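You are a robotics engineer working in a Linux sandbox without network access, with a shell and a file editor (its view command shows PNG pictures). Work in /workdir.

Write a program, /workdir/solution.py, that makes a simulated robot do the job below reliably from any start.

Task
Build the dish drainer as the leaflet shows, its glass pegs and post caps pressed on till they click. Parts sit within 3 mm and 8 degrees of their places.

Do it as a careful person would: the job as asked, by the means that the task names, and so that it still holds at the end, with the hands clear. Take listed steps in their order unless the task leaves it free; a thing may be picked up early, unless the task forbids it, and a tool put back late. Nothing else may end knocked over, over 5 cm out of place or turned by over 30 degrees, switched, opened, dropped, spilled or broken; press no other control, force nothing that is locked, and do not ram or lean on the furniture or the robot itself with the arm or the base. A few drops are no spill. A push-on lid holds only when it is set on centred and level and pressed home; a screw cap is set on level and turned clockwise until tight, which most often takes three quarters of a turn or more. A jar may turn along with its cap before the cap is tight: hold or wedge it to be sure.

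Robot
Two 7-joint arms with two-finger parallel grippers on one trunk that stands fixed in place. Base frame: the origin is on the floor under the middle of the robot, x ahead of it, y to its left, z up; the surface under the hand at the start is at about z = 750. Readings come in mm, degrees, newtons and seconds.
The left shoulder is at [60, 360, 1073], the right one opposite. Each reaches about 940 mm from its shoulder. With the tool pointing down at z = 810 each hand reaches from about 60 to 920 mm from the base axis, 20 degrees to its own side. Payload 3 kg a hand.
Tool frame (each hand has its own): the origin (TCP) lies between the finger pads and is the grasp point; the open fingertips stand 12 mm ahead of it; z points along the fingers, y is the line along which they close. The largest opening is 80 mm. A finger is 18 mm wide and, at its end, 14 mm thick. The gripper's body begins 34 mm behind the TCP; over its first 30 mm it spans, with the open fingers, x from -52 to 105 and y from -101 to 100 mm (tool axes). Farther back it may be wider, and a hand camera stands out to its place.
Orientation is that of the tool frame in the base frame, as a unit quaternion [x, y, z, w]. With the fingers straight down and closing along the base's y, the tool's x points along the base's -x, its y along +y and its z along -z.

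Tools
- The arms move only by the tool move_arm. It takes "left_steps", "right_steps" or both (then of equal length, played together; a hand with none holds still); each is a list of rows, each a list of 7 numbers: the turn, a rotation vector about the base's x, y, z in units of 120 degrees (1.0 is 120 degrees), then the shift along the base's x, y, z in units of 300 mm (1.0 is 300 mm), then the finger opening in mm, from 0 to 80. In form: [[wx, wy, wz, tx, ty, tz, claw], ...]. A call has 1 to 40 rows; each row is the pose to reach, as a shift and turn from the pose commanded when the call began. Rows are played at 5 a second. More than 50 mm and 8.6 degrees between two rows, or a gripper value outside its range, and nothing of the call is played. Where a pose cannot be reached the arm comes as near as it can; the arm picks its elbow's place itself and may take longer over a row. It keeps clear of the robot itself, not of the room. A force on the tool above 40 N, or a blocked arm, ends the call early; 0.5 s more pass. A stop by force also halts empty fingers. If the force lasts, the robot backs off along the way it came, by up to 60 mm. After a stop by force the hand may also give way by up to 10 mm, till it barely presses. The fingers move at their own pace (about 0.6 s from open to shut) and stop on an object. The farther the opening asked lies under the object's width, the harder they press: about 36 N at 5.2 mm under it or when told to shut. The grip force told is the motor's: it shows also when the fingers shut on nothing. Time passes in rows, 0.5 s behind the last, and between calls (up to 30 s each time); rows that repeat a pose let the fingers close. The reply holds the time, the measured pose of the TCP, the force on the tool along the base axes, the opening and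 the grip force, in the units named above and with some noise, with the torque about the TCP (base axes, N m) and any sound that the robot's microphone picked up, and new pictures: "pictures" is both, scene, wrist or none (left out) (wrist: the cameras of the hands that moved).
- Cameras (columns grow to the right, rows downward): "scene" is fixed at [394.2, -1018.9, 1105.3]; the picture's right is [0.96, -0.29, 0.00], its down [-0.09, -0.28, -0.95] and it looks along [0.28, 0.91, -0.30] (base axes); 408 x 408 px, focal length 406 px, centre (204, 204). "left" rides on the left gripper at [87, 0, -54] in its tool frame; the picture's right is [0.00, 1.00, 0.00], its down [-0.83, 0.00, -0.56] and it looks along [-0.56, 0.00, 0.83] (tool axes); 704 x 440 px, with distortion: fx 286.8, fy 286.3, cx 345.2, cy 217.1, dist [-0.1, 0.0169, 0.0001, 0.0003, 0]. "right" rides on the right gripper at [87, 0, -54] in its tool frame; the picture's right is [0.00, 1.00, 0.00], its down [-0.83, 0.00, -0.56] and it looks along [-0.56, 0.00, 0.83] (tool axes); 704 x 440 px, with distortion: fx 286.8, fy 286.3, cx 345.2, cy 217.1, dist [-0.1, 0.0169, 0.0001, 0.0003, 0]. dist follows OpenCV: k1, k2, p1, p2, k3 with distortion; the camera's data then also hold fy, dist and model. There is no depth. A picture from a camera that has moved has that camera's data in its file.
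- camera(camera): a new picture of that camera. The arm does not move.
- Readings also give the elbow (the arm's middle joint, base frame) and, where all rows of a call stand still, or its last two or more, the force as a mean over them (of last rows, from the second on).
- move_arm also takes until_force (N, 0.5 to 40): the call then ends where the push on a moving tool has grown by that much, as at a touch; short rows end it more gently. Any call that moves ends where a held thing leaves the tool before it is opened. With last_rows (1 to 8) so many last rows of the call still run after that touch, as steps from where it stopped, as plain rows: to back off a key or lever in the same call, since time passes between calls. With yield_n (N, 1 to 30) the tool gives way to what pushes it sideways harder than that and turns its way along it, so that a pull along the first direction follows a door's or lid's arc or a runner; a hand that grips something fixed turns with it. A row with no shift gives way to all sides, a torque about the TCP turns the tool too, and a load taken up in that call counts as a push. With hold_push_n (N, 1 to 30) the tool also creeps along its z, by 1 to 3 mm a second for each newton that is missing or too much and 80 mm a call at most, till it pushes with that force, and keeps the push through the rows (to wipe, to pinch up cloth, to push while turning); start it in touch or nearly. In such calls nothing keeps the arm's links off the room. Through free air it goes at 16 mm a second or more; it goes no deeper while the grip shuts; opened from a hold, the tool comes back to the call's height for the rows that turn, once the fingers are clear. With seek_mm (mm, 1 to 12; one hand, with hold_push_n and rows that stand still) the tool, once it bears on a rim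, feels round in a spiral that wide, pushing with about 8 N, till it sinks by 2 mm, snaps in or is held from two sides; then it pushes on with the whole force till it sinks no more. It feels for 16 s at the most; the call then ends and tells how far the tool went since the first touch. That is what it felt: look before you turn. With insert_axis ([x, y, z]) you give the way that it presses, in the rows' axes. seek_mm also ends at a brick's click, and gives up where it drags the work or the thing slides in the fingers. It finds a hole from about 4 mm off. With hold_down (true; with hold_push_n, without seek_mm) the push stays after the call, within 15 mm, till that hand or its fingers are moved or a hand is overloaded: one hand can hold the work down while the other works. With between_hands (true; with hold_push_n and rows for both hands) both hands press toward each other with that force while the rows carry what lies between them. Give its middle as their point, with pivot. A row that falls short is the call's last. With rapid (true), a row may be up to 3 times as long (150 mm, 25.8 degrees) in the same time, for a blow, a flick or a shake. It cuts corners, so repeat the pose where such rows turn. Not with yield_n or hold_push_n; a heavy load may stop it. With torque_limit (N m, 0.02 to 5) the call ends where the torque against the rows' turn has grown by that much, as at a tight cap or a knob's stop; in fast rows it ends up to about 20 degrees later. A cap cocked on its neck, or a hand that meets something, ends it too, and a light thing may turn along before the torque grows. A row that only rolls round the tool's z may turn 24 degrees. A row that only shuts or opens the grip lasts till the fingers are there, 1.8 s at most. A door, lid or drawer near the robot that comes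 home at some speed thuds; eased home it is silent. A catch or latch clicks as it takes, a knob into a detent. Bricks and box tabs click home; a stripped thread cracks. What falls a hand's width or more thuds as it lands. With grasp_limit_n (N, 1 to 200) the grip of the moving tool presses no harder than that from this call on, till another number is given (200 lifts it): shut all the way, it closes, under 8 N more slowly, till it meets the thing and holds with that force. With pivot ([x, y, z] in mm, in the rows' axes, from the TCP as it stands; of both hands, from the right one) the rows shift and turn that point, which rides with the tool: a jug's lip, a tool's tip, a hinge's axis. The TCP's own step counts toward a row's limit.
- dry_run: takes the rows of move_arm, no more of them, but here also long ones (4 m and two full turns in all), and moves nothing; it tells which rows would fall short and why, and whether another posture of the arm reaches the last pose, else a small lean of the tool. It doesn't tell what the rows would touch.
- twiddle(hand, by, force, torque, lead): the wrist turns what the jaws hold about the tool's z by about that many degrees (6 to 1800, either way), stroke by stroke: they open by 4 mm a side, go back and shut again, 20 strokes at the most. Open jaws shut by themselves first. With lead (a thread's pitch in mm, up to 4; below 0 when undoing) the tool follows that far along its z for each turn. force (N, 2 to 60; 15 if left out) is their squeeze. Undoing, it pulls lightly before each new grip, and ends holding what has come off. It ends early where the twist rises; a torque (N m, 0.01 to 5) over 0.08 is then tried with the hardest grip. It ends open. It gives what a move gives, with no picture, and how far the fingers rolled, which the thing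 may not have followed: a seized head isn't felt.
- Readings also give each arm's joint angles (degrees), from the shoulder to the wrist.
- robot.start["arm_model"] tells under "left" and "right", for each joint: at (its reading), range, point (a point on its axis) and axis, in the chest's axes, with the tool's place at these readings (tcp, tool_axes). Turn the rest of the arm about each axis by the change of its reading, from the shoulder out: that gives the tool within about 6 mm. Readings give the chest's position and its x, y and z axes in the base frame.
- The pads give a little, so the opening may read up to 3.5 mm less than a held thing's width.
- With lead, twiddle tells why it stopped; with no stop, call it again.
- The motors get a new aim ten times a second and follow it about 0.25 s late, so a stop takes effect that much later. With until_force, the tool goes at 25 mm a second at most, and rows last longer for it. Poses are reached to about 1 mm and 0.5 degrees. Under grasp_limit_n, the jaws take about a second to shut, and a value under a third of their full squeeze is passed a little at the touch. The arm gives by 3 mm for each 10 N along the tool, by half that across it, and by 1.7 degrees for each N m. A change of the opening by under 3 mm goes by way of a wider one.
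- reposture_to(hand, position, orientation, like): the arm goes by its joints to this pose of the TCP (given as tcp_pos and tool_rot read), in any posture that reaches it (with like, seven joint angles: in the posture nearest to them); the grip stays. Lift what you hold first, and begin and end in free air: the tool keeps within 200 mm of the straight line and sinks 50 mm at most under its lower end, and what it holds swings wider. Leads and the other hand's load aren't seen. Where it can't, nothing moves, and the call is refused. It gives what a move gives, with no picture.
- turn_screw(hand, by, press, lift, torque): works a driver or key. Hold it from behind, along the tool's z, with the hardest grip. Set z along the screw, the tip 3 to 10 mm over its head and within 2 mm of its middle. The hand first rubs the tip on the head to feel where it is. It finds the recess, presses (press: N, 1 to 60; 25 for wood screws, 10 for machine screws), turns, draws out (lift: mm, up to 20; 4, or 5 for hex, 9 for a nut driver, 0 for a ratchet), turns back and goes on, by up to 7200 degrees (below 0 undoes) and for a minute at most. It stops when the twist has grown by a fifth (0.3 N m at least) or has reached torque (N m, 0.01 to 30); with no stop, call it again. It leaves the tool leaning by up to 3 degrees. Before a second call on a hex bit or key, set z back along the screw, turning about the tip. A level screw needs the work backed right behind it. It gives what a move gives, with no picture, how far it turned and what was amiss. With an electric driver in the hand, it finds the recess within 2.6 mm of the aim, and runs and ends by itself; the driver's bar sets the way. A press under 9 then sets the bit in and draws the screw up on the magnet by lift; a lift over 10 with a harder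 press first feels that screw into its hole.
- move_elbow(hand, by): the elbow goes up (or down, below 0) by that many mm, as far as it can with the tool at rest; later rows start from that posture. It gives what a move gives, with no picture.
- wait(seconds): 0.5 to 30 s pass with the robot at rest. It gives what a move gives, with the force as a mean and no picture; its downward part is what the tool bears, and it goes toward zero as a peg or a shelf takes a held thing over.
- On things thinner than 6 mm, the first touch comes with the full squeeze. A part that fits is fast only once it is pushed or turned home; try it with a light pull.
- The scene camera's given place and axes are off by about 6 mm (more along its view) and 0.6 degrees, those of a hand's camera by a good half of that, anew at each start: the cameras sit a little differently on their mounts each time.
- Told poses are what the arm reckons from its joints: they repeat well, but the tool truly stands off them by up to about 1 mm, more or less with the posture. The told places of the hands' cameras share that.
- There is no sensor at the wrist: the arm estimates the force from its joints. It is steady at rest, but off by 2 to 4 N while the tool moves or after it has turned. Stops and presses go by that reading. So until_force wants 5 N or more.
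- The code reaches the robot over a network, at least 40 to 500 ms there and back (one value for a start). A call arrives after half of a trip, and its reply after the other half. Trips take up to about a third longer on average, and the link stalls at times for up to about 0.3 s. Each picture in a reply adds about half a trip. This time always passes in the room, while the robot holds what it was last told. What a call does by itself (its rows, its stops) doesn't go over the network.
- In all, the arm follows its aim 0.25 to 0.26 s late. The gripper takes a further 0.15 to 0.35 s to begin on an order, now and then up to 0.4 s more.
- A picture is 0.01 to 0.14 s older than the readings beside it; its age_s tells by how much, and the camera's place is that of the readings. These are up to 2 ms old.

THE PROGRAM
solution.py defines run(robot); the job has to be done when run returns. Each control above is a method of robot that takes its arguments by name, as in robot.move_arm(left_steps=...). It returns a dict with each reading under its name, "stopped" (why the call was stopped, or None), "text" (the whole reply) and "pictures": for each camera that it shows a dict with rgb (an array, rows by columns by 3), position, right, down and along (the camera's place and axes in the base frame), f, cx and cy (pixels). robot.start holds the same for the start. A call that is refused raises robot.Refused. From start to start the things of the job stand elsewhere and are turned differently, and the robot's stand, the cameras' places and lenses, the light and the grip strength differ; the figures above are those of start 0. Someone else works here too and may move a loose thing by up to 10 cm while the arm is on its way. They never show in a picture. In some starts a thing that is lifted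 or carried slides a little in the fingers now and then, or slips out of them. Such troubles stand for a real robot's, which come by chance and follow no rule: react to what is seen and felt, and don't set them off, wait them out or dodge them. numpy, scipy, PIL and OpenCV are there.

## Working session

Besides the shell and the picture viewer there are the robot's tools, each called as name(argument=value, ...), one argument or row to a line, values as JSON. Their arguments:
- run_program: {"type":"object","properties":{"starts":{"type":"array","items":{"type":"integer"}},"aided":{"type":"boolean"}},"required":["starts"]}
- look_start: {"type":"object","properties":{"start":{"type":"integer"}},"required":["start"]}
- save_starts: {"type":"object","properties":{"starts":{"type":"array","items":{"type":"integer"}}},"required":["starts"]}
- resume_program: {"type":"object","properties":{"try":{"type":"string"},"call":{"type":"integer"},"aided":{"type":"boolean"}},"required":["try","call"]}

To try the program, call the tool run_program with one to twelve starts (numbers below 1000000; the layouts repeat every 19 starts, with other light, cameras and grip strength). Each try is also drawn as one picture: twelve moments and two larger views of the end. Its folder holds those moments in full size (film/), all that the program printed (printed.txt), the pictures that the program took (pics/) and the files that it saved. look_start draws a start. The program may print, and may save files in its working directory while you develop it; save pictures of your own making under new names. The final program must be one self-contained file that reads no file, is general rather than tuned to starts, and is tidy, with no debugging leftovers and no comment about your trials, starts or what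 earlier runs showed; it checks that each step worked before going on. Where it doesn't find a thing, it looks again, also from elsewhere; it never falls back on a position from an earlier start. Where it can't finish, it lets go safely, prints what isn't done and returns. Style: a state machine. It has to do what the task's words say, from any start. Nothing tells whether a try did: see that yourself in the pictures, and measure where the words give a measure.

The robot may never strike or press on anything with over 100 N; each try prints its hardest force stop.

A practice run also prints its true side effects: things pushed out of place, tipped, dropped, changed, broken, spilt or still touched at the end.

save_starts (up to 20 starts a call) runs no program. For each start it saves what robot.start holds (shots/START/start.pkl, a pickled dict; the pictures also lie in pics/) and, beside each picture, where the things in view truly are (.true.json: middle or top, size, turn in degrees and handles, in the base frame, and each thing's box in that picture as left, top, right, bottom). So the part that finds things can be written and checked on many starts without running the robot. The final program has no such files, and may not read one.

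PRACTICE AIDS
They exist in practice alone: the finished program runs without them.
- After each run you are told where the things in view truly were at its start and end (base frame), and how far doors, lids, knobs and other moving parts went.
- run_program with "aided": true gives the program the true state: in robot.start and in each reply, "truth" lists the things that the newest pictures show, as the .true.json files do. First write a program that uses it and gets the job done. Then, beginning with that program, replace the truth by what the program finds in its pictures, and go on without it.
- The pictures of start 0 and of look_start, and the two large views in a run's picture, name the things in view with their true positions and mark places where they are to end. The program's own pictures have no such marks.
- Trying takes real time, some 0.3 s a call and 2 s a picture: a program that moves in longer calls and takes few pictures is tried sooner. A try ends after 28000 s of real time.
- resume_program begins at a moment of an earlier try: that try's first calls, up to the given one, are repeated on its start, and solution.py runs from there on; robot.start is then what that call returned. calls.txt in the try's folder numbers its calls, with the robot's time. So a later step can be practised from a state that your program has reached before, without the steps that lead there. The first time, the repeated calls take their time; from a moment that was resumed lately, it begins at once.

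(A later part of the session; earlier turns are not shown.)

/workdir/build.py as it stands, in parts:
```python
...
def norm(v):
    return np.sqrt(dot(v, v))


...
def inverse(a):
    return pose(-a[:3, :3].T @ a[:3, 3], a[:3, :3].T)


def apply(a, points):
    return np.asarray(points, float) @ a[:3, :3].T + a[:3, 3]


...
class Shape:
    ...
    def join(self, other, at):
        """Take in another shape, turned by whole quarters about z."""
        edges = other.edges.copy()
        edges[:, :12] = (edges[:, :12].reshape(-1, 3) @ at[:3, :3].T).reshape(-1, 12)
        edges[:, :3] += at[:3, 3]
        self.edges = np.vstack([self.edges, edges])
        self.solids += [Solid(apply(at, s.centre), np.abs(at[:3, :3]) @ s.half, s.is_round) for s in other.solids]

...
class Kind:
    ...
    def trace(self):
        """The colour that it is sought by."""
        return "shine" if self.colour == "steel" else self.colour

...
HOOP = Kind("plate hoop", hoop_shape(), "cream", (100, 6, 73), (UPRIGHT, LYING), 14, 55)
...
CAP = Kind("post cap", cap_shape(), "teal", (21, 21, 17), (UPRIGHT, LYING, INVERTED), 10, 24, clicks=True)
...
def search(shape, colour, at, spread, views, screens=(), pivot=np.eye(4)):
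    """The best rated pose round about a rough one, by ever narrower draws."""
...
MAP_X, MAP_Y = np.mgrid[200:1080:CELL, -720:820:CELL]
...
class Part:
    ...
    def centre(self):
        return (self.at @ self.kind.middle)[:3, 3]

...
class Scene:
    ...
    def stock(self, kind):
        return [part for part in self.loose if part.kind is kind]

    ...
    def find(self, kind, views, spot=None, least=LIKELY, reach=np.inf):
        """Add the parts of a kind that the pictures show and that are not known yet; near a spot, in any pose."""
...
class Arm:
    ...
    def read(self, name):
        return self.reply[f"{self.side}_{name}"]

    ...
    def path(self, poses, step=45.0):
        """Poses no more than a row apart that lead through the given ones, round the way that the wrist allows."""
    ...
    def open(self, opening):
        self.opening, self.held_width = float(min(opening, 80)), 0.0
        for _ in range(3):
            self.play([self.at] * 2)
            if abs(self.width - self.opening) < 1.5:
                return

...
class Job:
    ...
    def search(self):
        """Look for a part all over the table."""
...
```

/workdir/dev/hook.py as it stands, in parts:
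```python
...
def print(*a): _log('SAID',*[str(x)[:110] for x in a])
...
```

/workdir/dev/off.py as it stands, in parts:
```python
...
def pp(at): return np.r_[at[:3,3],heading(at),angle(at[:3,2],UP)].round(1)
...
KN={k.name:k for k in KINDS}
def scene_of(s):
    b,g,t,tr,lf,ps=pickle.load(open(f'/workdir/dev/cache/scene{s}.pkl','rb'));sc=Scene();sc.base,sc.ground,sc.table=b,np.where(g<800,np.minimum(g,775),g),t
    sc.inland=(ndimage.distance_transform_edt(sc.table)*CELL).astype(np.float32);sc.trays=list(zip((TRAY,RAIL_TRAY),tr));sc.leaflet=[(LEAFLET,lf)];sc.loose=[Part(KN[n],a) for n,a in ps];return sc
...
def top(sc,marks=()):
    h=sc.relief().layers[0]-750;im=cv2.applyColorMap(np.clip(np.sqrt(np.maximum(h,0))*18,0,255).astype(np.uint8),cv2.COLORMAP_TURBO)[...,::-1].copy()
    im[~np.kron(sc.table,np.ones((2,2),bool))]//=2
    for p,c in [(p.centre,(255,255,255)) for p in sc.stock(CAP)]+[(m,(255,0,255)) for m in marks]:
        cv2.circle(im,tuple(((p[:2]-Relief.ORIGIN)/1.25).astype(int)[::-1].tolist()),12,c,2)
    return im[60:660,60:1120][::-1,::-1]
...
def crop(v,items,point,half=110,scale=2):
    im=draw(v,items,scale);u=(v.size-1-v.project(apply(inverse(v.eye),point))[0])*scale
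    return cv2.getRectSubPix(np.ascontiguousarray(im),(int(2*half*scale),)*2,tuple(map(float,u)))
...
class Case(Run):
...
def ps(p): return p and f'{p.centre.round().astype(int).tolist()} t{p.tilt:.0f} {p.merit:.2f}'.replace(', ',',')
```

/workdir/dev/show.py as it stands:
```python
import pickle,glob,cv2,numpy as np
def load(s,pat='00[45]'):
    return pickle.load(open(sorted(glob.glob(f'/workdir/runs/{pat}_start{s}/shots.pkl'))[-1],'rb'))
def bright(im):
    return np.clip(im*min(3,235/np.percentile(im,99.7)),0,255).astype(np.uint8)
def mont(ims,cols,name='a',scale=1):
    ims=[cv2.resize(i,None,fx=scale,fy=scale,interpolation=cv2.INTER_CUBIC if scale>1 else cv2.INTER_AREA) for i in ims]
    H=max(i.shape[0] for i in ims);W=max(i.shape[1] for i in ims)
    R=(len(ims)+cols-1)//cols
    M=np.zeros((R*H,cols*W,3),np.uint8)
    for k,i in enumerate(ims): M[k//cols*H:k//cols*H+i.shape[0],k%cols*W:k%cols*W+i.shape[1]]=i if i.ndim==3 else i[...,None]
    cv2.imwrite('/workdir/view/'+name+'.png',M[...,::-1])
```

```bash
cd /workdir && cat src/d_vision.py
```

```text
# ---------------------------------------------------------------- pictures

# Bounds of log(red / green) and log(blue / green), counted from the table's wood.
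COLOURS = {
    "wood": ((-0.08, 0.10), (-0.13, 0.075)),
    "green": ((-0.52, -0.235), (0.0, 0.235)),
    "teal": ((-9.0, -0.52), (0.08, 0.42)),
    "cream": ((-0.20, -0.02), (0.05, 0.245)),
    "grey": ((-0.26, -0.09), (0.20, 0.42)),
    "steel": ((-0.45, 0.05), (0.0, 0.45)),
    "blue": ((-2.0, -0.1), (0.46, 3.0)),
    "yellow": ((-0.1, 3.0), (-3.0, -0.2)),
}
VIEW_ERROR = (0.35, 0.35, 0.3, 0.04, 0.04, 0.04)
ARM_ERROR = (1.5, 1.5, 1.5, 0.2, 0.2, 0.2)
FIXED = (0, 0, 0, 0, 0, 0)
IN_HAND = 125                   # what is nearer to a camera than this lies between its fingers


def sample(image, pixels, how=cv2.INTER_LINEAR):
    """The image at any array of pixel places."""
    count = pixels.size // 2
    grid = np.zeros((count // 1024 + 1, 1024, 2), np.float32)
    grid.reshape(-1, 2)[:count] = pixels.reshape(-1, 2)
    values = cv2.remap(image, grid, None, how, borderMode=cv2.BORDER_REPLICATE)
    return values.reshape(-1, *image.shape[2:])[:count].reshape(pixels.shape[:-1] + image.shape[2:])


class Camera:
    """What is known of one hand's camera: its place on the tool and how it renders the table's wood."""
    NOMINAL = pose((86.7, 0, -53.6), turn((0, -34.2, 0)) @ turn((0, 0, 90)))

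    def __init__(self):
        self.mount = self.NOMINAL
        self.wood = np.zeros(2)


class View:
    """One picture of a hand camera, with the pose of the tool that took it and the bodies of the other hand."""

    def __init__(self, camera, picture, tool, opening, screens=()):
        self.camera, self.tool, self.screens = camera, tool, screens
        self.gripper = finger_shape(opening)
        self.gripper.solids.append(HAND.solids[0])
        self.focal = np.array([picture["f"], picture.get("fy", picture["f"])])
        self.centre = np.array([picture["cx"], picture["cy"]]) - 0.5
        self.distortion = picture.get("dist", np.zeros(5))
        rgb = np.asarray(picture["rgb"], np.float32)
        self.size = np.array(rgb.shape[1::-1])
        self.tone = np.log(cv2.GaussianBlur(rgb, (0, 0), 0.6) / np.float32(np.percentile(rgb, 90) + 1) + 0.3)
        smooth = np.log(cv2.GaussianBlur(rgb, (0, 0), 1.1) + 4)
        self.chroma, self.light = smooth[..., ::2] - smooth[..., 1:2], smooth[..., 1].copy()
        self._colours, self._clear = {}, None

    @property
    def eye(self):
        return self.tool @ self.camera.mount

    def colour(self, name):
        """How well each pixel matches a material, from 0 to 1."""
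        if name == "shine":
            return self.shine
        if name not in self._colours:
            low, high = np.array(COLOURS[name]).T + self.camera.wood
            inside = np.minimum(self.chroma - low, high - self.chroma).min(-1)
            self._colours[name] = np.clip(0.5 + inside / 0.05, 0, 1).astype(np.float32)
        return self._colours[name]

    @cached_property
    def shine(self):
        """Steel that mirrors the ceiling: grey, and narrower or brighter than a tray."""
        grey = self.colour("grey")
        wide = cv2.morphologyEx(cv2.medianBlur((255 * grey).astype(np.uint8), 9), cv2.MORPH_OPEN, np.ones((31, 31)))
        gleam = self.light - cv2.medianBlur((40 * self.light).astype(np.uint8), 55) / np.float32(40)
        return grey * np.maximum(cv2.dilate(wide, np.ones((5, 5))) < 100, np.clip(5 * gleam - 0.7, 0, 1))

    def project(self, points):
        """Pixels of points in the camera's frame, and which of them fall in the picture."""
        depth = np.maximum(points[..., 2], 1)
        x, y = points[..., 0] / depth, points[..., 1] / depth
        k1, k2, p1, p2, k3 = self.distortion
        r = np.minimum(x * x + y * y, 4)
        scale = 1 + r * (k1 + r * (k2 + r * k3))
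        u = (x * (scale + 2 * p1 * y + 2 * p2 * x) + p2 * r) * self.focal[0] + self.centre[0]
        v = (y * (scale + 2 * p1 * y + 2 * p2 * x) + p1 * r) * self.focal[1] + self.centre[1]
        inside = (u > 5) & (v > 5) & (u < self.size[0] - 6) & (v < self.size[1] - 6)
        return np.stack([u, v], -1), inside & (depth > 20) & (r < 4)

    def clear(self, pixels):
        """Which pixels the hand's own fingers leave free."""
        if self._clear is None:
            grid = np.mgrid[:self.size[1]:4, :self.size[0]:4][::-1].transpose(1, 2, 0)
            rays = cv2.undistortPoints(((grid - self.centre) / self.focal).reshape(-1, 1, 2), np.eye(3),
                                       np.array(self.distortion))[:, 0]
            far = apply(self.camera.mount, 400 * np.c_[rays, np.ones(len(rays))])
            hidden = self.gripper.hides(far, self.camera.mount[:3, 3], 1.0)
            self._clear = 1 - hidden.reshape(grid.shape[:2]).astype(np.float32)
        return sample(self._clear, pixels / 4) > 0.9

    def covered(self, bodies, widest=np.inf):
        """The pixels that the solids of some bodies cover, leaving out those that are too wide."""
        mask = np.zeros(self.light.shape, np.float32)
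        for shape, at in bodies:
            for solid in shape.solids:
                corners, inside = self.project(apply(inverse(self.eye) @ at, solid.skin(20)))
                if inside.any() and 2 * min(solid.half[:2]) < widest:
                    cv2.fillConvexPoly(mask, cv2.convexHull(corners.round().astype(np.int32)), 1)
            rods = shape.edges[shape.edges[:, 15] > 0]
            points = apply(inverse(self.eye) @ at, rods[:, :3])
            for pixel, inside, radius in zip(*self.project(points), self.focal[0] * rods[:, 15] / norm(points)):
                if inside:
                    cv2.circle(mask, pixel.round().astype(int).tolist(), int(radius + 2), 1, -1)
        return mask

    def sees(self, points, screens):
        return unscreened(self.eye[:3, 3], points, [*screens, *self.screens])

    def edges(self, at, points, tangents):
        """Pixels, outward normals and visibility of edge samples of a body posed in the camera's frame."""
        pixels, inside = self.project(apply_each(at, points))
        along = unit(self.project(apply_each(at, points + 0.5 * tangents))[0] - pixels)
        return pixels, along[..., ::-1] * [-1, 1], inside

    def find_edges(self, pixels, normals, cues, reach):
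        """For each sample the way along its normal to the likeliest edge, and that edge's strength."""
        steps = np.arange(-reach - 1, reach + 1.01, 0.5)
        line = pixels[:, None] + steps[:, None] * normals[:, None]
        aside = 1.2 * (normals[:, ::-1] * [-1, 1])[:, None]
        profile = sum(sample(self.tone, line + k * aside, cv2.INTER_CUBIC) for k in (-1, 0, 1)) / 3
        slope = contrast(profile[:, :-2] - profile[:, 2:], cues[:, None])
        before, here, after, steps = slope[:, :-2], slope[:, 1:-1], slope[:, 2:], steps[2:-2]
        merit = ((here >= before) & (here > after) & (here > 0.02)) * np.sqrt(here)
        merit = merit * np.exp(-0.5 * (steps / (0.6 * reach)) ** 2)
        best = np.arange(len(pixels)), merit.argmax(1)
        bend = np.minimum(before[best] - 2 * here[best] + after[best], -1e-6)
        way = steps[best[1]] + np.clip(0.25 * (before[best] - after[best]) / bend, -0.5, 0.5)
        return way, here[best] * (merit[best] > 0)


def contrast(difference, cues):
    signed = np.maximum(dot(difference, cues), 0)
    return np.where(cues.any(-1), signed, norm(difference))


def unscreened(eye, points, screens):
    """Which points no body, given as (shape, pose), hides from an eye."""
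    free, rays = np.ones(len(points), bool), unit(points - eye)
    for shape, at in screens:
        centre, radius = shape.bounds
        near = free & (norm(np.cross(rays, apply(at, centre) - eye)) < radius)
        if near.any():
            back = inverse(at)
            free[near] = ~shape.hides(apply(back, points[near] - 3 * rays[near]), apply(back, eye), 1.0)
    return free


def best_views(views, point, count=4):
    """The nearest views that have a point in the picture."""
    showing = [view for view in views if view.project(apply(inverse(view.eye), point))[1]]
    return sorted(showing, key=lambda view: norm(view.eye[:3, 3] - point))[:count]


# ---------------------------------------------------------------- fitting shapes to pictures

class Estimate:
    """A pose with its expected errors (mm and degrees, in its own axes); a zero holds that freedom fixed."""

    def __init__(self, at, spread=FIXED, pivot=np.eye(4)):
        self.prior, self.back = at @ pivot, inverse(pivot)
        self.spread = np.array(spread, float)
        self.free = np.flatnonzero(self.spread)
        self.change, self.at = np.zeros(6), at

    def set(self, change):
        self.change, self.at = change, nudged(self.prior, change) @ self.back


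class Sighting:
    """A body in a view. After adjust, count samples were in sight and hits of them lay on an edge."""

    def __init__(self, view, shape, body, screens=(), tool=None, mount=None):
        self.view, self.shape, self.body = view, shape, body
        self.tool = tool or Estimate(view.tool, VIEW_ERROR)
        self.mount = mount or Estimate(view.camera.mount)
        self.count = self.hits = 0
        points = shape.outline(inverse(self.placed())[:3, 3])[0]
        self.open = view.sees(apply(body.at, points), screens)
        if body is not tool:
            self.open &= ~view.gripper.hides(apply(inverse(view.tool) @ body.at, points), view.camera.mount[:3, 3], -0.4)

    def placed(self):
        return inverse(self.tool.at @ self.mount.at) @ self.body.at

    def equations(self, reach, columns):
        """Weighted rows that tie the free numbers to the edges found within so many pixels."""
        at = self.placed()
        eye = inverse(at)[:3, 3]
        points, tangents, facing = self.shape.outline(eye)
        pixels, normals, inside = self.view.edges(at, points, tangents)
        seen = self.open & facing & inside & ~self.shape.hides(points, eye, -0.4)
        seen &= self.view.clear(pixels) | (norm(points - eye) < IN_HAND)
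        points, pixels, normals = points[seen], pixels[seen], normals[seen]
        way, strength = self.view.find_edges(pixels, normals, self.shape.edges[seen, 12:15], reach)
        on_edge = np.abs(way) < np.maximum(0.9, 0.65 * self.view.focal[0] / norm(points - eye))
        self.count, self.hits = len(way), np.sum(on_edge * np.minimum(strength / 0.04, 1))
        scale = max(0.6, reach / 2.5)
        weight = np.sqrt(np.minimum(strength / 0.08, 1)) / (1 + (way / scale) ** 2) / (1.5 * scale)
        rows = np.zeros((len(way), len(columns)))
        for estimate in {self.body, self.tool, self.mount}:
            change = estimate.change
            for k in estimate.free:
                estimate.set(change + 0.01 * np.eye(6)[k])
                moved = self.view.project(apply(self.placed(), points))[0] - pixels
                rows[:, columns[estimate, k]] = dot(moved, normals) / 0.01
            estimate.set(change)
        return rows * weight[:, None], way * weight


def adjust(sightings, reaches=(6, 5, 4, 3, 2, 2, 2)):
    """Move all estimates together until the shapes' edges lie on those of the pictures."""
    estimates = list(dict.fromkeys(e for s in sightings for e in (s.body, s.tool, s.mount)))
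    columns = {key: n for n, key in enumerate((e, k) for e in estimates for k in e.free)}
    stiffness = np.array([e.spread[k] ** -2 for e, k in columns])
    for reach in reaches:
        matrix, vector = np.diag(stiffness), -stiffness * [e.change[k] for e, k in columns]
        for sighting in sightings:
            rows, way = sighting.equations(reach, columns)
            matrix, vector = matrix + rows.T @ rows, vector + rows.T @ way
        sightings = [s for s in sightings if s.count]
        step = np.linalg.solve(matrix, vector)
        for e in estimates:
            e.set(e.change + [step[columns[e, k]] if e.spread[k] else 0 for k in range(6)])


def agreement(sightings):
    """The share of the edge samples in sight that the pictures bear out."""
    return sum(s.hits for s in sightings) / (sum(s.count for s in sightings) + 4)


def fit(shape, at, spread, views, screens=(), pivot=np.eye(4), reaches=(6, 5, 4, 3, 2, 2, 2)):
    body = Estimate(at, spread, pivot)
    sightings = [Sighting(view, shape, body, screens) for view in views]
    adjust(sightings, reaches)
    return body.at, agreement(sightings)


def fit_closely(shape, at, spread, views, screens, pivot):
    """A fit that is led by the colour cues, and ends on whatever edges are there."""
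    body = Estimate(at, spread, pivot)
    adjust([Sighting(view, shape, body, screens) for view in views], (5, 4, 3))
    sightings = [Sighting(view, shape.plain, body, screens) for view in views]
    adjust(sightings, (2, 2))
    return body.at, agreement(sightings)


def rate(shape, colour, poses, views, reach, screens=()):
    """For many poses at once, how well colour and contrast bear out the shape's edges, from 0 to 1."""
    poses = np.asarray(poses)
    total, count = np.zeros(len(poses)), np.zeros(len(poses))
    for view in views:
        at = inverse(view.eye) @ poses
        if not view.project(apply(at[0], shape.edges[:, :3]))[1].any():
            continue
        eyes = -np.einsum("nji,nj->ni", at[:, :3, :3], at[:, :3, 3])
        points, tangents, facing = shape.outline(eyes[:, None])
        pixels, normals, seen = view.edges(at, points, tangents)
        seen &= facing & view.sees(apply(poses[0], points[0]), screens)
        inner, outer = pixels - reach * normals, pixels + reach * normals
        step = sample(view.tone, inner) - sample(view.tone, outer)
        merit = np.tanh(contrast(step, shape.edges[:, 12:15]) / 0.2)
        if colour:
            seen &= view.clear(pixels) | (norm(points - eyes[:, None]) < IN_HAND)
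            merit = np.maximum(merit, np.tanh(norm(step) / 0.2) * (1 - sample(view.colour(colour), outer)))
            merit *= np.maximum(sample(view.colour(colour), inner), shape.edges[:, 13] < 0)
        total, count = total + np.sum(merit * seen, 1), count + seen.sum(1)
    return total / (np.maximum(count, 0.8 * count[0]) + 0.1 * len(shape.edges))


def search(shape, colour, at, spread, views, screens=(), pivot=np.eye(4)):
    """The best rated pose round about a rough one, by ever narrower draws."""
    random, spread = np.random.default_rng(0), np.array(spread, float)
    for scale, reach in ((1, 4), (0.7, 4), (0.45, 3), (0.25, 2.5), (0.12, 2)):
        draws = random.normal(size=(25 * np.count_nonzero(spread), 6)) * spread * scale
        draws[0] = 0
        poses = at @ pivot @ nudges(draws) @ inverse(pivot)
        at = poses[rate(shape.sketch, colour, poses, views, reach, screens).argmax()]
    return at


def calibrate_on_fingers(camera, views):
    """Place a camera on its tool from where the open fingertips show, and note its colour of the wood."""
    marks = fingertip_marks(80)
    shifts = np.mgrid[-9:9.1:1.2, -7:7.1:1.0, -10:10.1:1.0].reshape(3, -1).T
    poses = np.tile(np.eye(4), (len(shifts), 1, 1))
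    poses[:, :3, 3] = shifts
    merit = sum(rate(marks, None, view.tool @ poses, [view], 3) for view in views[:3])
    mount = Estimate(shifted(camera.mount, -shifts[merit.argmax()]), (2, 2, 2, 0.2, 0.2, 0.2))
    adjust(finger_sightings(views, mount))
    camera.mount = mount.at
    chroma = np.concatenate([view.chroma[:280:4, ::4].reshape(-1, 2) for view in views])
    warmth = chroma[:, 0] - chroma[:, 1]
    camera.wood = np.median(chroma[warmth > np.percentile(warmth, 70)], 0)


def calibrate_on_base(base, views):
    """Refine the cameras' places until all views agree on the base; gives the base's pose."""
    body, sightings = Estimate(base, (5, 5, 0.3, 0, 0, 2)), []
    mounts = {view.camera: Estimate(view.camera.mount, (2, 2, 2, 0.3, 0.3, 0.3)) for view in views}
    for view in views:
        mount = mounts[view.camera]
        sightings += [Sighting(view, BASE, body, mount=mount), *finger_sightings([view], mount)]
    adjust(sightings)
    for camera, mount in mounts.items():
        camera.mount = mount.at
    return body.at


def finger_sightings(views, mount):
    tool = Estimate(np.eye(4))
    return [Sighting(view, fingertip_marks(80), tool, (), tool, mount) for view in views]


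# ---------------------------------------------------------------- maps of the table

CELL = 2.5
MAP_X, MAP_Y = np.mgrid[200:1080:CELL, -720:820:CELL]


def colour_map(views, colour, height, screens=()):
    """How well each spot of a level plane shows a material, over the views that see it (NaN: none does)."""
    points = np.dstack([MAP_X, MAP_Y, 0 * MAP_X + height])
    total, weight = 0, 0
    for view in views:
        local = apply(inverse(view.eye), points)
        pixels, seen = view.project(local)
        seen[seen] = view.sees(points[seen], screens)
        trust = (seen & view.clear(pixels)) * (300 / norm(local)) ** 4
        total, weight = total + trust * sample(view.colour(colour), pixels), weight + trust
    return np.where(weight > 0.02, total / (weight + 1e-9), np.nan).astype(np.float32)


def patches(chart, length, width, count, yaws):
    """The best places (x, y, yaw) for a rectangle that the map fills and whose surroundings it leaves empty."""
    chart, border = np.nan_to_num(chart), 10
    reach = np.ceil((np.hypot(length, width) / 2 + border) / CELL) * CELL
    x, y = np.mgrid[-reach:reach + 1:CELL, -reach:reach + 1:CELL]
    best, best_yaw = np.full(chart.shape, -1, np.float32), np.zeros(chart.shape)
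    for yaw in yaws:
        cos, sin = np.cos(np.radians(yaw)), np.sin(np.radians(yaw))
        out = np.maximum(np.abs(x * cos + y * sin) - length / 2, np.abs(y * cos - x * sin) - width / 2)
        inside, around = out <= 0, (out > 2) & (out < border)
        merit = cv2.filter2D(chart, -1, inside / inside.sum() - 0.7 * around / around.sum(),
                             borderType=cv2.BORDER_CONSTANT)
        best_yaw[merit > best] = yaw
        best = np.maximum(best, merit)
    found = []
    while len(found) < count and best.max() > 0.15:
        cell = np.unravel_index(best.argmax(), best.shape)
        found.append((MAP_X[cell], MAP_Y[cell], best_yaw[cell]))
        local = apply(inverse(flat(*found[-1][:2], 0, found[-1][2])), np.dstack([MAP_X, MAP_Y, 0 * MAP_X]))
        best[(np.abs(local[..., 0]) < 0.6 * length + 5) & (np.abs(local[..., 1]) < 0.6 * width + 5)] = -1
    return found


class Cloud:
    """How well each point in the space round a spot shows a material that no known body accounts for."""
    STEP = 4.0

    def __init__(self, views, colour, spot, known, floor):
        self.origin = np.array([spot[0] - 180, spot[1] - 180, TABLE - self.STEP])
        points = self.origin + self.STEP * np.moveaxis(np.mgrid[:91, :91, :40], 0, -1)
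        total, count = 0, 0
        for view in views:
            match = np.where(view.covered(known), np.float32(0.4), view.colour(colour))
            pixels, seen = view.project(apply(inverse(view.eye), points))
            seen &= view.clear(pixels)
            total, count = total + seen * sample(cv2.dilate(match, np.ones((3, 3))), pixels), count + seen
        merit = (total / np.maximum(count, 3)) ** 2 - (points[..., 2] < floor.height(points, [0])[0] - self.STEP)
        self.merit = np.pad(merit[1:-1, 1:-1, 1:-1], 1, constant_values=-1)

    def rate(self, poses, points):
        cells = np.round((apply_each(poses, points) - self.origin) / self.STEP).astype(int)
        return self.merit.take(np.ravel_multi_index(np.moveaxis(cells, -1, 0), self.merit.shape, "clip")).mean(-1)

    def poses(self, shape, count):
        """Unlike poses, turned any way, in which a shape lies best within the cloud."""
        random, points = np.random.default_rng(0), shape.skin(8)
        points = points[random.permutation(len(points))[:60]]
        odds = np.maximum(self.merit.ravel(), 1e-3) ** 4
        cells = np.transpose(np.unravel_index(random.choice(odds.size, 60000, p=odds / odds.sum()), self.merit.shape))
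        poses = nudges(np.c_[self.origin + self.STEP * cells, turn_of(Rotation.random(len(cells), 0).as_matrix())])
        poses[:, :3, 3] = apply_each(poses, -random.choice(points, (len(poses), 1)))[:, 0]
        poses = poses[np.argsort(-self.rate(poses, points[:30]))[:150]]
        for scale in (1, 0.7, 0.5, 0.35, 0.25):
            steps = nudges(np.vstack([np.zeros(6), random.normal(size=(60, 6)) * (5, 5, 5, 10, 10, 10) * scale]))
            tries = poses[:, None] @ (pose(points.mean(0)) @ steps @ pose(-points.mean(0)))
            poses = tries[np.arange(len(poses)), self.rate(tries, points).argmax(1)]
        poses, found = poses[np.argsort(-self.rate(poses, points))], []
        while len(poses) and len(found) < count:
            found.append(poses[0])
            poses = poses[norm(apply_each(poses - poses[0], points)).mean(1) > 0.3 * shape.bounds[1]]
        return found


def footprint(shape, at, margin):
    """The cells of the map under a body."""
    cells = np.round((apply(at, shape.skin(30))[:, 1::-1] - (MAP_Y[0, 0], MAP_X[0, 0])) / CELL).astype(np.int32)
    outside = cv2.fillConvexPoly(np.ones(MAP_X.shape, np.uint8), cv2.convexHull(cells), 0)
    return cv2.distanceTransform(outside, cv2.DIST_L2, 3) * CELL <= margin
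```

```bash
cd /workdir && grep -n "fell short\|Refus\|refus" runs/017_start122/log.txt | head -5; n=$(grep -n "fell short" runs/017_start122/log.txt | head -1 | cut -d: -f1); sed -n "$((n-4)),$((n+8))p" runs/017_start122/log.txt | cut -c1-220; ls runs/ | tail -25; nproc
```

```text
179:SAID Setback: the left arm fell short
choose  t1721 0s  == short rail right 4.30 [648.4 -284.9 755.2] -> [543.5 134.5 856.3] tilt 2 seat lean 0 0
inspect #216-217 t1734 1s (0.85 [-0.8 0.4 0.8 0.5 -0.6 0.2])
grasp #218-218 t1746 0s (0.78)
align #219-219 t1761 1s (0.91 0.73 [0.7 -0.7 -0.3]) base (0.71) [-1.5 1.2 1.2 -0.1]
SAID Setback: the left arm fell short
align #220-221 t1773 1s (0.91 0.86 [-0.5 0.1 -0.9]) base (0.74) [-0.1 -0.1 0.2 0.0]
SAID Setback: row 1 steps farther than a row can; nothing moved
align #222-223 t1784 1s (0.93 0.80 [-0.1 -0.2 -0.7]) base (0.75) [-0.1 -0.1 -0.1 0.0]
SAID Setback: row 1 steps farther than a row can; nothing moved
align #224-225 t1795 1s (0.93 0.93 [-0.7 0.2 -0.7]) base (0.75) [0.0 -0.1 -0.1 0.0]
SAID Setback: row 1 steps farther than a row can; nothing moved
align #226-227 t1806 1s (0.93 0.73 [-0.4 -0.3 -0.3]) base (0.71) [0.2 0.0 -0.0 -0.0]
SAID Setback: row 1 steps farther than a row can; nothing moved
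015_start107
015_start108
015_start109
015_start110
015_start111
016_start112
016_start113
016_start114
016_start115
016_start116
016_start117
016_start118
016_start119
016_start120
016_start121
017_start122
017_start123
017_start124
017_start125
017_start126
017_start127
017_start128
017_start129
017_start130
017_start131
2
```

```bash
cd /workdir && awk '$1>1745 && $1<1790' runs/017_start122/trace.txt | cut -c1-200
```

```text
1746.40 grasp r 5 [692.4 -287.8 789.0] err [-0.3 -0.1 0.1] [-0.0 0.0 -0.0] F [-0.3 1.7 -1.8] w 21.00 q (22 40 -16 106 18 35 0)  
1752.20 carry r 23 [535.8 178.9 916.0] err [0.4 0.0 -0.4] [0.1 0.1 0.1] F [-0.8 -4.0 1.4] w 21.00 q (43 40 7 84 -6 57 -48)  
1753.20 align r 2 [536.1 178.9 915.6] err [-0.9 0.6 -0.1] [0.0 0.0 0.0] F [-2.2 -4.5 1.1] w 21.00 q (43 40 7 84 -6 56 -48) {'pictures': 'wrist'} 
1761.80 align l 37 [726.1 184.7 1022.1] err [-2.9 2.7 111.2] [1.1 -0.3 2.6] F [0.2 -0.4 0.3] w 80.00 q (7 54 17 25 -4 119 -144)  ((left hand out of reach, approached as far as the arm can row 11 (row 
1762.50 recover l 1 [723.2 187.4 1133.3] err [-0.8 0.0 0.2] [0.1 0.1 -0.0] F [0.3 -1.0 1.0] w 80.00 q (7 54 17 25 -4 119 -144)  
1763.30 recover l 1 [722.4 187.4 1133.5] err [0.0 -0.0 0.0] [-0.1 -0.0 0.1] F [0.1 -0.9 0.6] w 80.00 q (7 54 17 25 -4 119 -144)  
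1764.10 recover r 1 [534.6 179.9 915.4] err [0.0 0.0 -0.1] [0.0 0.0 0.0] F [0.3 -3.0 -0.2] w 21.00 q (43 40 8 84 -6 56 -48)  
1765.60 recover r 5 [534.6 179.9 980.0] err [-0.1 0.2 0.2] [-0.0 -0.0 -0.0] F [0.3 -2.9 1.1] w 21.00 q (42 36 8 81 -5 64 -49)  
1767.20 carry r 3 [535.8 178.9 916.0] err [-0.2 -0.2 -0.3] [0.2 0.0 0.1] F [0.4 -2.6 0.2] w 21.00 q (44 40 6 84 -5 57 -49)  
1768.20 align r 2 [535.6 178.7 915.7] err [0.1 0.0 0.3] [0.0 0.0 0.0] F [-0.2 -3.2 1.2] w 21.00 q (44 40 6 84 -5 57 -49) {'pictures': 'wrist'} 
1770.80 align l 3 [727.2 183.3 1022.8] err [0.2 0.1 0.4] [-0.3 0.1 -0.3] F [-0.5 -0.4 0.0] w 80.00 q (1 45 19 59 -2 95 -149)  
1771.80 align l 2 [727.4 183.4 1023.2] err [0.1 0.0 -0.7] [0.0 0.0 0.0] F [-0.7 -0.8 0.3] w 80.00 q (1 45 19 59 -2 95 -149) {'pictures': 'wrist'} 
1773.20 align l 32 [510.0 360.0 1010.0] err [217.7 -176.2 109.3] [-28.7 -4.1 -163.1] F [1.0 0.2 -1.4] w 80.00 q (7 54 16 27 -2 117 -148)  ((left hand out of reach, approached as far as the arm can row
1774.00 recover l 1 [727.7 183.8 1119.3] err [-1.4 0.1 -0.6] [0.1 0.4 -0.0] F [0.9 0.1 -1.5] w 80.00 q (7 54 16 27 -2 117 -148)  
1774.80 recover l 1 [726.3 183.9 1118.7] err [0.0 -0.0 0.0] [-0.0 -0.1 -0.1] F [0.7 0.1 -1.6] w 80.00 q (7 54 16 27 -2 117 -148)  
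1775.50 recover r 1 [535.6 178.5 916.0] err [0.0 0.1 0.0] [0.0 0.0 0.0] F [-1.7 -2.0 0.4] w 21.00 q (44 40 6 84 -5 57 -49)  
1777.10 recover r 5 [535.6 178.6 980.0] err [0.1 -0.2 -0.6] [-0.0 0.0 0.0] F [0.0 -3.9 0.4] w 21.00 q (43 36 7 81 -4 64 -49)  
1778.40 carry r 3 [535.8 178.9 916.0] err [-0.1 0.1 0.0] [0.1 0.0 0.1] F [-0.3 -3.6 2.1] w 21.00 q (43 40 7 84 -5 57 -49)  
1779.30 align r 2 [535.7 179.0 916.0] err [0.0 0.1 0.2] [0.0 0.0 0.0] F [-1.4 -2.9 1.4] w 21.00 q (43 40 7 84 -5 57 -49) {'pictures': 'wrist'} 
1781.90 align l 3 [727.4 184.0 1023.0] err [0.0 -0.4 0.5] [0.1 -0.2 -0.1] F [0.2 -0.5 0.0] w 80.00 q (3 44 16 60 -1 95 -149)  
1782.90 align l 2 [727.4 183.5 1023.4] err [-0.1 0.0 -0.7] [0.0 0.0 0.0] F [-0.5 -0.9 -0.8] w 80.00 q (3 44 16 60 -1 95 -149) {'pictures': 'wrist'} 
1784.20 align l 32 [510.0 360.0 1010.0] err [216.7 -175.7 112.4] [-28.4 -3.5 -162.7] F [0.6 0.8 -0.2] w 80.00 q (6 52 16 30 -2 116 -147)  ((left hand out of reach, approached as far as the arm can row
1785.00 recover l 1 [726.7 184.3 1122.4] err [-0.5 0.1 -0.0] [-0.0 0.1 -0.0] F [1.0 1.1 0.0] w 80.00 q (6 52 16 30 -2 116 -147)  
1785.80 recover l 1 [726.2 184.4 1122.4] err [0.0 0.0 0.1] [-0.0 -0.0 0.0] F [1.0 1.0 0.0] w 80.00 q (6 52 16 30 -2 116 -147)  
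1786.60 recover r 1 [535.8 179.1 916.3] err [-0.1 0.1 -0.1] [0.0 0.0 0.0] F [-0.9 -1.8 0.7] w 21.00 q (43 40 7 84 -5 57 -49)  
1788.10 recover r 5 [535.7 179.2 980.0] err [0.7 0.1 -0.5] [-0.3 0.1 0.0] F [0.7 -3.3 2.0] w 21.00 q (43 36 8 80 -5 64 -49)  
1789.40 carry r 3 [535.8 178.9 916.0] err [-0.2 -0.2 0.9] [0.1 0.0 0.1] F [-0.7 -0.8 1.7] w 21.00 q (42 40 8 84 -6 57 -48)  
```

```bash
cd /workdir && for d in runs/01[2-7]_*; do python - "$d" <<'E'
import sys
d=sys.argv[1]
try:L=open(d+'/log.txt').read().split('\n')
except: sys.exit()
o=[]
for i,l in enumerate(L):
    if 'slipped out' in l and 'INJECTED' not in ''.join(L[max(i-3,0):i]):
        o.append(l.split('the ')[1].split(' slipped')[0].split()[-1 if 'rail' not in l else 0])
if o:print(d[5:].replace('_start',':'),','.join(o),end=' | ')
E
done
```

```text
012:0 hoop | 012:1 hoop | 013:3 post | 013:8 cup | 014:0 hoop | 014:18 post | 015:102 post | 015:106 long,cup,post,post,post | 016:113 short | 016:115 cap | 016:117 post,short | 016:119 post,post | 017:123 post,cap,cap,cap | 017:128 post | 
```

```bash
cd /workdir && for d in runs/01[3-7]_*; do python - "$d" <<'E'
import sys,re
d=sys.argv[1]
try:L=open(d+'/log.txt').read().split('\n');T=open(d+'/trace.txt').read().split('\n')
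except: sys.exit()
for i,l in enumerate(L):
    if 'slipped out' in l and 'INJECTED' not in ''.join(L[max(i-3,0):i]):
        ex=[x for x in L[max(i-4,0):i] if x.startswith('   !')]
        ch=[x for x in L[:i] if x.startswith('choose')][-1]
        t=float(ex[-1].split()[2]) if ex else None
        k=[j for j,x in enumerate(T) if x and t and abs(float(x.split()[0])-t)<.01]
        g=[x for x in T[:k[0]] if ' grasp ' in x][-1] if k else ''
        print(d[5:].replace('_start',':'),' '.join(ch.split()[5:8]),' '.join(ch.split()[-6:]),'|',ex[-1].split(None,3)[3][:12] if ex else '',ex[-1][-28:] if ex else '',T[k[0]].split()[1] if k else '', 'dt %.1f'%(t-float(g.split()[0])) if g else '', re.search(r' w (\S+)',g).group(1) if g else '')
E
done
```

```text
013:3 post left 1.63 98.1 759.5] seat lean 15 15 | None stopped  (677.50 289.60 903.30) 0.00 carry dt 2.1 8.40
013:8 cup left 2.32 198.2 759.7] seat lean 4 15 | None stopped  (777.10 252.50 878.60) 0.00 carry dt 2.7 53.40
014:0 hoop right 3.58 -49.6 760.1] seat lean 15 15 | None stopped  (763.00 -50.50 911.50) 0.00 carry dt 3.7 5.10
014:18 post left 0.00 12.0 760.3] seat lean 0 0 | thud stopped (580.20 473.80 1001.60) 0.00 carry dt 2.1 8.40
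015:102 post left 0.00 tilt 0 seat lean 0 0 | None stopped e (541.80 54.60 906.10) 0.00 carry dt 4.7 8.20
015:106 rail right 2.78 tilt 0 DOWN0 lean 0 0 |     
015:106 cup left 7.79 tilt 90 seat lean 45 45 | None stopped e (545.00 60.70 940.00) 0.00 carry dt 2.7 51.80
015:106 post left 0.00 tilt 0 seat lean 0 0 | None stopped  (619.20 368.20 905.90) 0.00 carry dt 4.0 8.30
015:106 post left 5.95 tilt 90 seat lean 30 60 | thud stopped  (562.80 179.60 899.70) 0.00 carry dt 3.6 15.00
015:106 post left 3.85 tilt 90 DOWN0 lean 30 60 | None stopped  (524.50 165.30 899.90) 0.00 carry dt 2.2 14.70
016:113 rail right 0.20 tilt 5 seat lean 5 0 | None stopped (596.60 -258.40 907.80) 0.00 carry dt 2.5 21.40
016:115 cap right 3.07 tilt 0 seat lean 15 15 | thud stopped  (809.00 -98.90 917.20) 0.00 carry dt 3.3 20.00
016:117 post left 0.00 tilt 0 seat lean 0 0 | None stopped  (544.40 126.00 905.20) 0.00 carry dt 3.0 8.20
016:117 rail left 4.96 tilt 0 seat lean 15 15 | thud stopped  (781.00 214.50 914.90) 0.00 carry dt 2.9 23.70
016:119 post left 0.22 tilt 0 seat lean 0 0 |     
016:119 post left 3.73 tilt 75 DOWN0 lean 15 60 | None stopped  (430.30 266.50 888.40) 0.00 carry dt 2.5 7.90
017:123 post left 0.00 tilt 0 seat lean 0 0 | None stopped  (498.80 253.80 956.20) 0.00 carry dt 3.0 8.40
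017:123 cap left 2.87 tilt 0 seat lean 15 15 | thud stopped e (581.60 27.50 918.70) 0.00 carry dt 4.0 20.20
017:123 cap right 1.35 tilt 0 seat lean 0 0 | thud stopped (651.00 -160.20 914.90) 0.00 carry dt 3.7 20.10
017:123 cap right 2.33 tilt 0 seat lean 0 0 | thud stopped  (692.80 -20.50 922.20) 0.00 carry dt 3.9 20.00
017:128 post left 0.00 tilt 0 seat lean 0 0 | None stopped e (547.50 58.40 904.40) 0.00 carry dt 3.3 8.40
```

```bash
cd /workdir/dev && export OMP_NUM_THREADS=1 && cat > t1.py <<'E'
from off import *
ims=[]
for s in range(19):
    sc=scene_of(s);front=MAP_X[sc.table].min()
    print(s,'front',front,'base',pp(sc.base)[[0,1,3]].round().astype(int),'caps',[p.centre[:2].round().astype(int).tolist() for p in sc.stock(CAP)])
    if s in(0,3,7,13):ims.append(cv2.resize(top(sc),None,fx=.6,fy=.6,interpolation=cv2.INTER_AREA))
cv2.imwrite('/workdir/view/a.png',np.vstack([np.hstack(ims[:2]),np.hstack(ims[2:])])[...,::-1])
E
python t1.py | sed 's/, /,/g'
```

```text
0 front 452.5 base [668 -48 179] caps [[773,-457],[827,-425],[877,-352],[896,-406]]
1 front 405.0 base [ 633   57 -165] caps [[700,-352],[835,-205],[727,-101],[477,-106]]
2 front 455.0 base [661 -20  14] caps [[753,-386],[891,-389],[826,-374],[846,-285]]
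3 front 455.0 base [ 691    0 -170] caps [[706,-433],[713,-363],[838,-404],[726,-313]]
4 front 352.5 base [561 -29 169] caps [[610,-295],[563,-296],[726,-321],[617,-401]]
5 front 355.0 base [580  97 -90] caps [[619,-204],[744,-92],[725,-288],[801,-241]]
6 front 452.5 base [708  60 -91] caps [[648,-392],[542,-400],[735,-122],[835,9]]
7 front 402.5 base [630  97 -90] caps [[595,-264],[823,-265],[714,-210],[784,-44]]
8 front 452.5 base [672 158  10] caps [[693,-6],[616,2],[666,-314],[897,-244]]
9 front 405.0 base [577 111   2] caps [[635,-22],[447,-279],[547,-49],[429,-179]]
10 front 405.0 base [642 -81 177] caps [[525,-506],[810,-461],[557,-560],[857,-351]]
11 front 455.0 base [683 147 -88] caps [[828,134],[886,-103],[863,-147],[537,25]]
12 front 405.0 base [630 147 -90] caps [[794,36],[779,-6],[431,-34],[840,-252]]
13 front 405.0 base [649  -4 -91] caps [[742,-348],[802,-268],[791,-95],[783,-319]]
14 front 452.5 base [635   5  90] caps [[782,-131],[831,-350],[901,-310],[911,-238]]
15 front 452.5 base [676 -11 -94] caps [[526,-146],[862,-407],[844,-151],[914,-321]]
16 front 452.5 base [ 698   86 -168] caps [[718,-307],[823,-360],[901,-243],[511,-71]]
17 front 307.5 base [534  -6   1] caps [[739,-306],[715,-371],[704,-211],[326,-150]]
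18 front 402.5 base [627 143 -90] caps [[831,-121],[768,105],[718,-196],[821,-171]]
```

View /workdir/view/a.png

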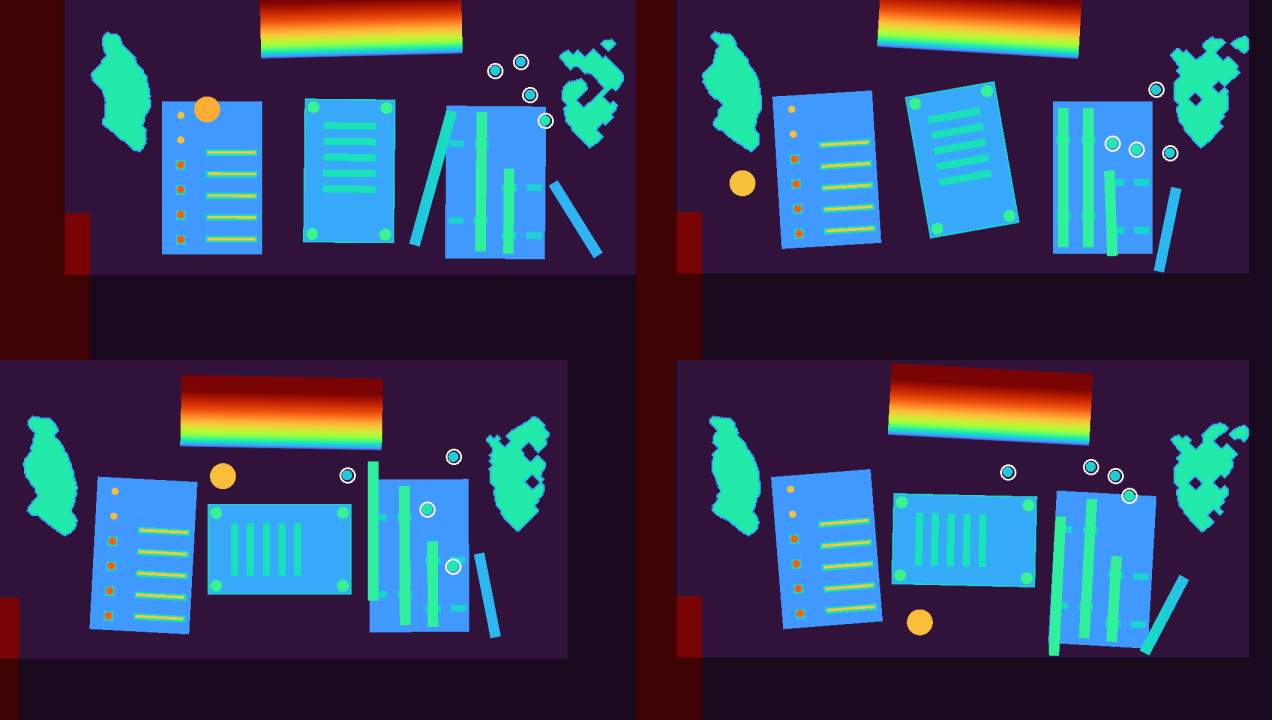

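```bash
cd /workdir/dev && export OMP_NUM_THREADS=1 && cat > t1.py <<'E'
from off import *
R={}
for f in sorted(glob.glob('cache/cases/*')):
    c=pickle.load(open(f,'rb'));k=KN[c['kind']];b=c['D']['shots'][0]['state']['base']
    ob=lambda p:int(max(np.abs(apply(inverse(b),p)[:2])-(150,95)))
    t=None if c['true'] is None else Part(k,c['true'])
    R.setdefault(k.name,[]).append(f"{os.path.basename(f)[4:-4]} h{c['spot'][2]-750:.0f} ob{ob(c['spot'])}"+(f">{ob(t.centre)} d{norm((t.centre-c['spot'])[:2]):.0f} t{t.tilt:.0f}" if t else ' ?'))
for k in R:print(k,' | '.join(R[k]))
E
python t1.py
```

```text
plate hoop 100_107 h50 ob-46>-38 d9 t108 | 100_115 h50 ob181>267 d116 t90 | 100_26 h50 ob-33>-52 d30 t46 | 101_38 h50 ob12>12 d7 t0 | 102_39 h50 ob43>22 d21 t8 | 103_11 h50 ob-60>-93 d39 t0 | 104_25 h50 ob9>15 d41 t0 | 104_53 h50 ob-15>59 d111 t90 | 105_15 h50 ob81>68 d21 t0 | 108_20 h50 ob12>47 d70 t22 | 110_34 h50 ob-38>-30 d81 t0 | 111_16 h50 ob7>-49 d63 t90 | 122_31 h125 ob-10>-47 d37 t0 | 123_35 h86 ob-15>-66 d52 t45 | 125_34 h83 ob-29>-67 d39 t0 | 126_47 h77 ob65>5 d70 t91 | 127_25 h99 ob81>219 d144 t176 | 127_33 h32 ob58>53 d7 t90 | 128_20 h125 ob-80>-58 d30 t90 | 129_20 h46 ob104>84 d21 t0 | 130_31 h97 ob136 ? | 131_16 h120 ob17>-29 d56 t95
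glass peg 101_137 h50 ob-45>-25 d63 t53 | 102_51 h50 ob-79>-77 d6 t92 | 103_40 h50 ob202>212 d28 t0 | 104_83 h50 ob202>223 d30 t1 | 105_52 h50 ob15>-28 d44 t0 | 106_241 h50 ob-91>-28 d74 t85 | 107_59 h50 ob65>-10 d79 t106 | 108_79 h50 ob-54>-58 d60 t0 | 122_81 h86 ob4>-22 d77 t97 | 126_67 h130 ob10>-25 d37 t0 | 127_64 h107 ob197>187 d11 t0 | 128_52 h74 ob141>104 d62 t92 | 128_62 h31 ob33>19 d15 t92 | 129_52 h142 ob-1>-37 d37 t1
short rail 101_196 h50 ob183>182 d2 t1 | 103_116 h50 ob253>195 d61 t0 | 110_128 h50 ob82>49 d33 t4 | 113_93 h121 ob265>306 d45 t3 | 114_93 h6 ob377>426 d67 t1 | 117_106 h127 ob95>180 d88 t1 | 121_102 h6 ob282>383 d103 t1 | 122_205 h120 ob213>335 d146 t2 | 127_136 h149 ob-55 ? | 130_122 h143 ob40>60 d41 t39 | 130_130 h78 ob197>167 d34 t1
post cap 101_224 h50 ob212>210 d11 t0 | 105_132 h50 ob337>337 d5 t0 | 110_149 h50 ob-27>-33 d7 t0 | 111_127 h50 ob172>153 d138 t1 | 115_130 h128 ob123>133 d185 t90 | 115_149 h21 ob155>157 d6 t2 | 123_204 h140 ob15>58 d58 t179 | 123_212 h23 ob150>152 d5 t90 | 123_220 h21 ob176>47 d155 t178 | 123_243 h23 ob237>232 d7 t87 | 123_252 h13 ob320>296 d807 t0 | 123_259 h137 ob211>295 d90 t1 | 123_266 h141 ob76 ? | 127_157 h126 ob102>84 d20 t0 | 129_168 h152 ob-52 ? | 130_173 h18 ob295>230 d69 t0 | 130_180 h130 ob187>174 d14 t1
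cutlery cup 102_74 h50 ob16>50 d66 t0 | 106_371 h50 ob55>125 d131 t89 | 111_58 h50 ob59>44 d31 t0 | 127_76 h125 ob30>87 d59 t88
corner post 102_91 h50 ob-2>61 d88 t89 | 103_67 h50 ob135>86 d107 t90 | 104_100 h50 ob81>50 d32 t0 | 106_392 h50 ob113>61 d59 t90 | 106_415 h50 ob46>65 d19 t0 | 106_431 h50 ob161>177 d93 t89 | 106_456 h50 ob-20>64 d135 t90 | 106_463 h50 ob66>49 d56 t0 | 117_66 h105 ob94>29 d91 t90 | 119_123 h84 ob17>69 d66 t106 | 119_88 h107 ob19>25 d28 t76 | 122_135 h101 ob163>116 d68 t89 | 122_159 h16 ob213>216 d4 t91 | 123_105 h146 ob85>158 d76 t0 | 124_60 h96 ob237>252 d65 t90 | 124_75 h17 ob253>253 d0 t90 | 125_76 h101 ob100>71 d51 t90 | 126_105 h94 ob155>117 d70 t97 | 127_103 h78 ob192>173 d21 t0 | 128_102 h107 ob-4>3 d63 t141 | 128_127 h107 ob-5 ? | 131_203 h5 ob352 ? | 131_78 h166 ob-22>378 d553 t8
long rail 106_16 h50 ob64>57 d9 t1 | 123_122 h139 ob-91>-58 d37 t45 | 123_137 h65 ob-58>-74 d16 t43 | 123_145 h64 ob145>127 d27 t92 | 123_152 h63 ob288>298 d10 t90 | 123_160 h39 ob212>206 d12 t30 | 124_109 h138 ob-51 ? | 126_121 h120 ob105>100 d38 t3 | 129_101 h136 ob5>29 d44 t118 | 129_119 h136 ob5>8 d17 t16
```

```bash
cd /workdir/dev && export OMP_NUM_THREADS=1 && cat show.py | head -30; cat > t1.py <<'E'
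from off import *
C=Case('017_130_31');print(C.spot,len(C.vs),[ps(p) for p in C.sc.stock(HOOP)])
L=list(C.sc.loose);C.sc.find(C.kind,C.vs,C.spot,.57,260);T=sorted(C.sc.tried,key=lambda p:-p.merit)
print([ps(p) for p in T[:8]])
P=np.array([579,272,771.]);n=min(T,key=lambda p:norm(p.centre-P)-30*p.merit)
print(ps(n))
cv2.imwrite('/workdir/view/a.png',np.hstack([crop(v,[],P,90,1.7) for v in C.vs[:4]])[...,::-1])
E
python t1.py; grep -n -A14 "INJECTED plate" ../runs/017_start130/log.txt | cut -c1-200
```

```text
import pickle,glob,cv2,numpy as np
def load(s,pat='00[45]'):
    return pickle.load(open(sorted(glob.glob(f'/workdir/runs/{pat}_start{s}/shots.pkl'))[-1],'rb'))
def bright(im):
    return np.clip(im*min(3,235/np.percentile(im,99.7)),0,255).astype(np.uint8)
def mont(ims,cols,name='a',scale=1):
    ims=[cv2.resize(i,None,fx=scale,fy=scale,interpolation=cv2.INTER_CUBIC if scale>1 else cv2.INTER_AREA) for i in ims]
    H=max(i.shape[0] for i in ims);W=max(i.shape[1] for i in ims)
    R=(len(ims)+cols-1)//cols
    M=np.zeros((R*H,cols*W,3),np.uint8)
    for k,i in enumerate(ims): M[k//cols*H:k//cols*H+i.shape[0],k%cols*W:k%cols*W+i.shape[1]]=i if i.ndim==3 else i[...,None]
    cv2.imwrite('/workdir/view/'+name+'.png',M[...,::-1])
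[532.56 287.3  847.14] 4 []
['[692,86,796] t0 0.80', '[692,86,796] t0 0.80', '[681,88,804] t23 0.46', '[681,88,804] t23 0.46', '[681,93,859] t0 0.29', '[681,93,859] t0 0.29', '[444,379,789] t11 -0.05', '[420,333,777] t161 -0.11']
[442,351,773] t150 -0.16
30:SAID INJECTED plate hoop [540.3 282.0 849.7]
31-SAID Setback: the plate hoop slipped out of the fingers
32-look_round #31-34 t330 12s  missing (1 0 0 0 0 0 0) base (0.83 0.79 0.74 0.83) [-0.4 -0.3 0.3 -0.0]
33-SAID A plate hoop was not found.
34-search #35-50 t445 30s  missing (1 0 0 0 0 0 0) base (0.84 0.80 0.88 0.77) [0.3 0.1 -0.1 -0.0]
35-SAID Setback: no plate hoop is at hand
36-SAID A plate hoop was not found.
37-search #51-66 t559 19s  missing (1 0 0 0 0 0 0) base (0.85 0.79 0.82 0.75) [-0.2 0.1 0.0 -0.0]
38-SAID SKIPPED plate hoop
39-choose  t559 2s  == glass peg left 0.60 [732.6 402.9 798.0] -> [618.8 111.3 759.5] tilt 0 seat lean 0 0
40-inspect #67-68 t580 1s (0.83 [0.4 0.5 -0.3 0.0 0.0 -1.0])
41-grasp #69-69 t598 0s (0.85)
42-align #70-70 t603 0s (0.88 0.94 [-0.7 -0.1 1.5]) base (0.87) [-0.1 -0.5 0.2 0.1]
43-insert  t609 0s (True [-0.5 -0.3 4.6 0.4 -0.2 0.0] )
44-   ! left 611.70 snap stopped in row 9 (left hand): the force on the tool changed by as much as was asked; the commanded pose now lies on the row's line (619.90 110.70 824.40) 12.90
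```

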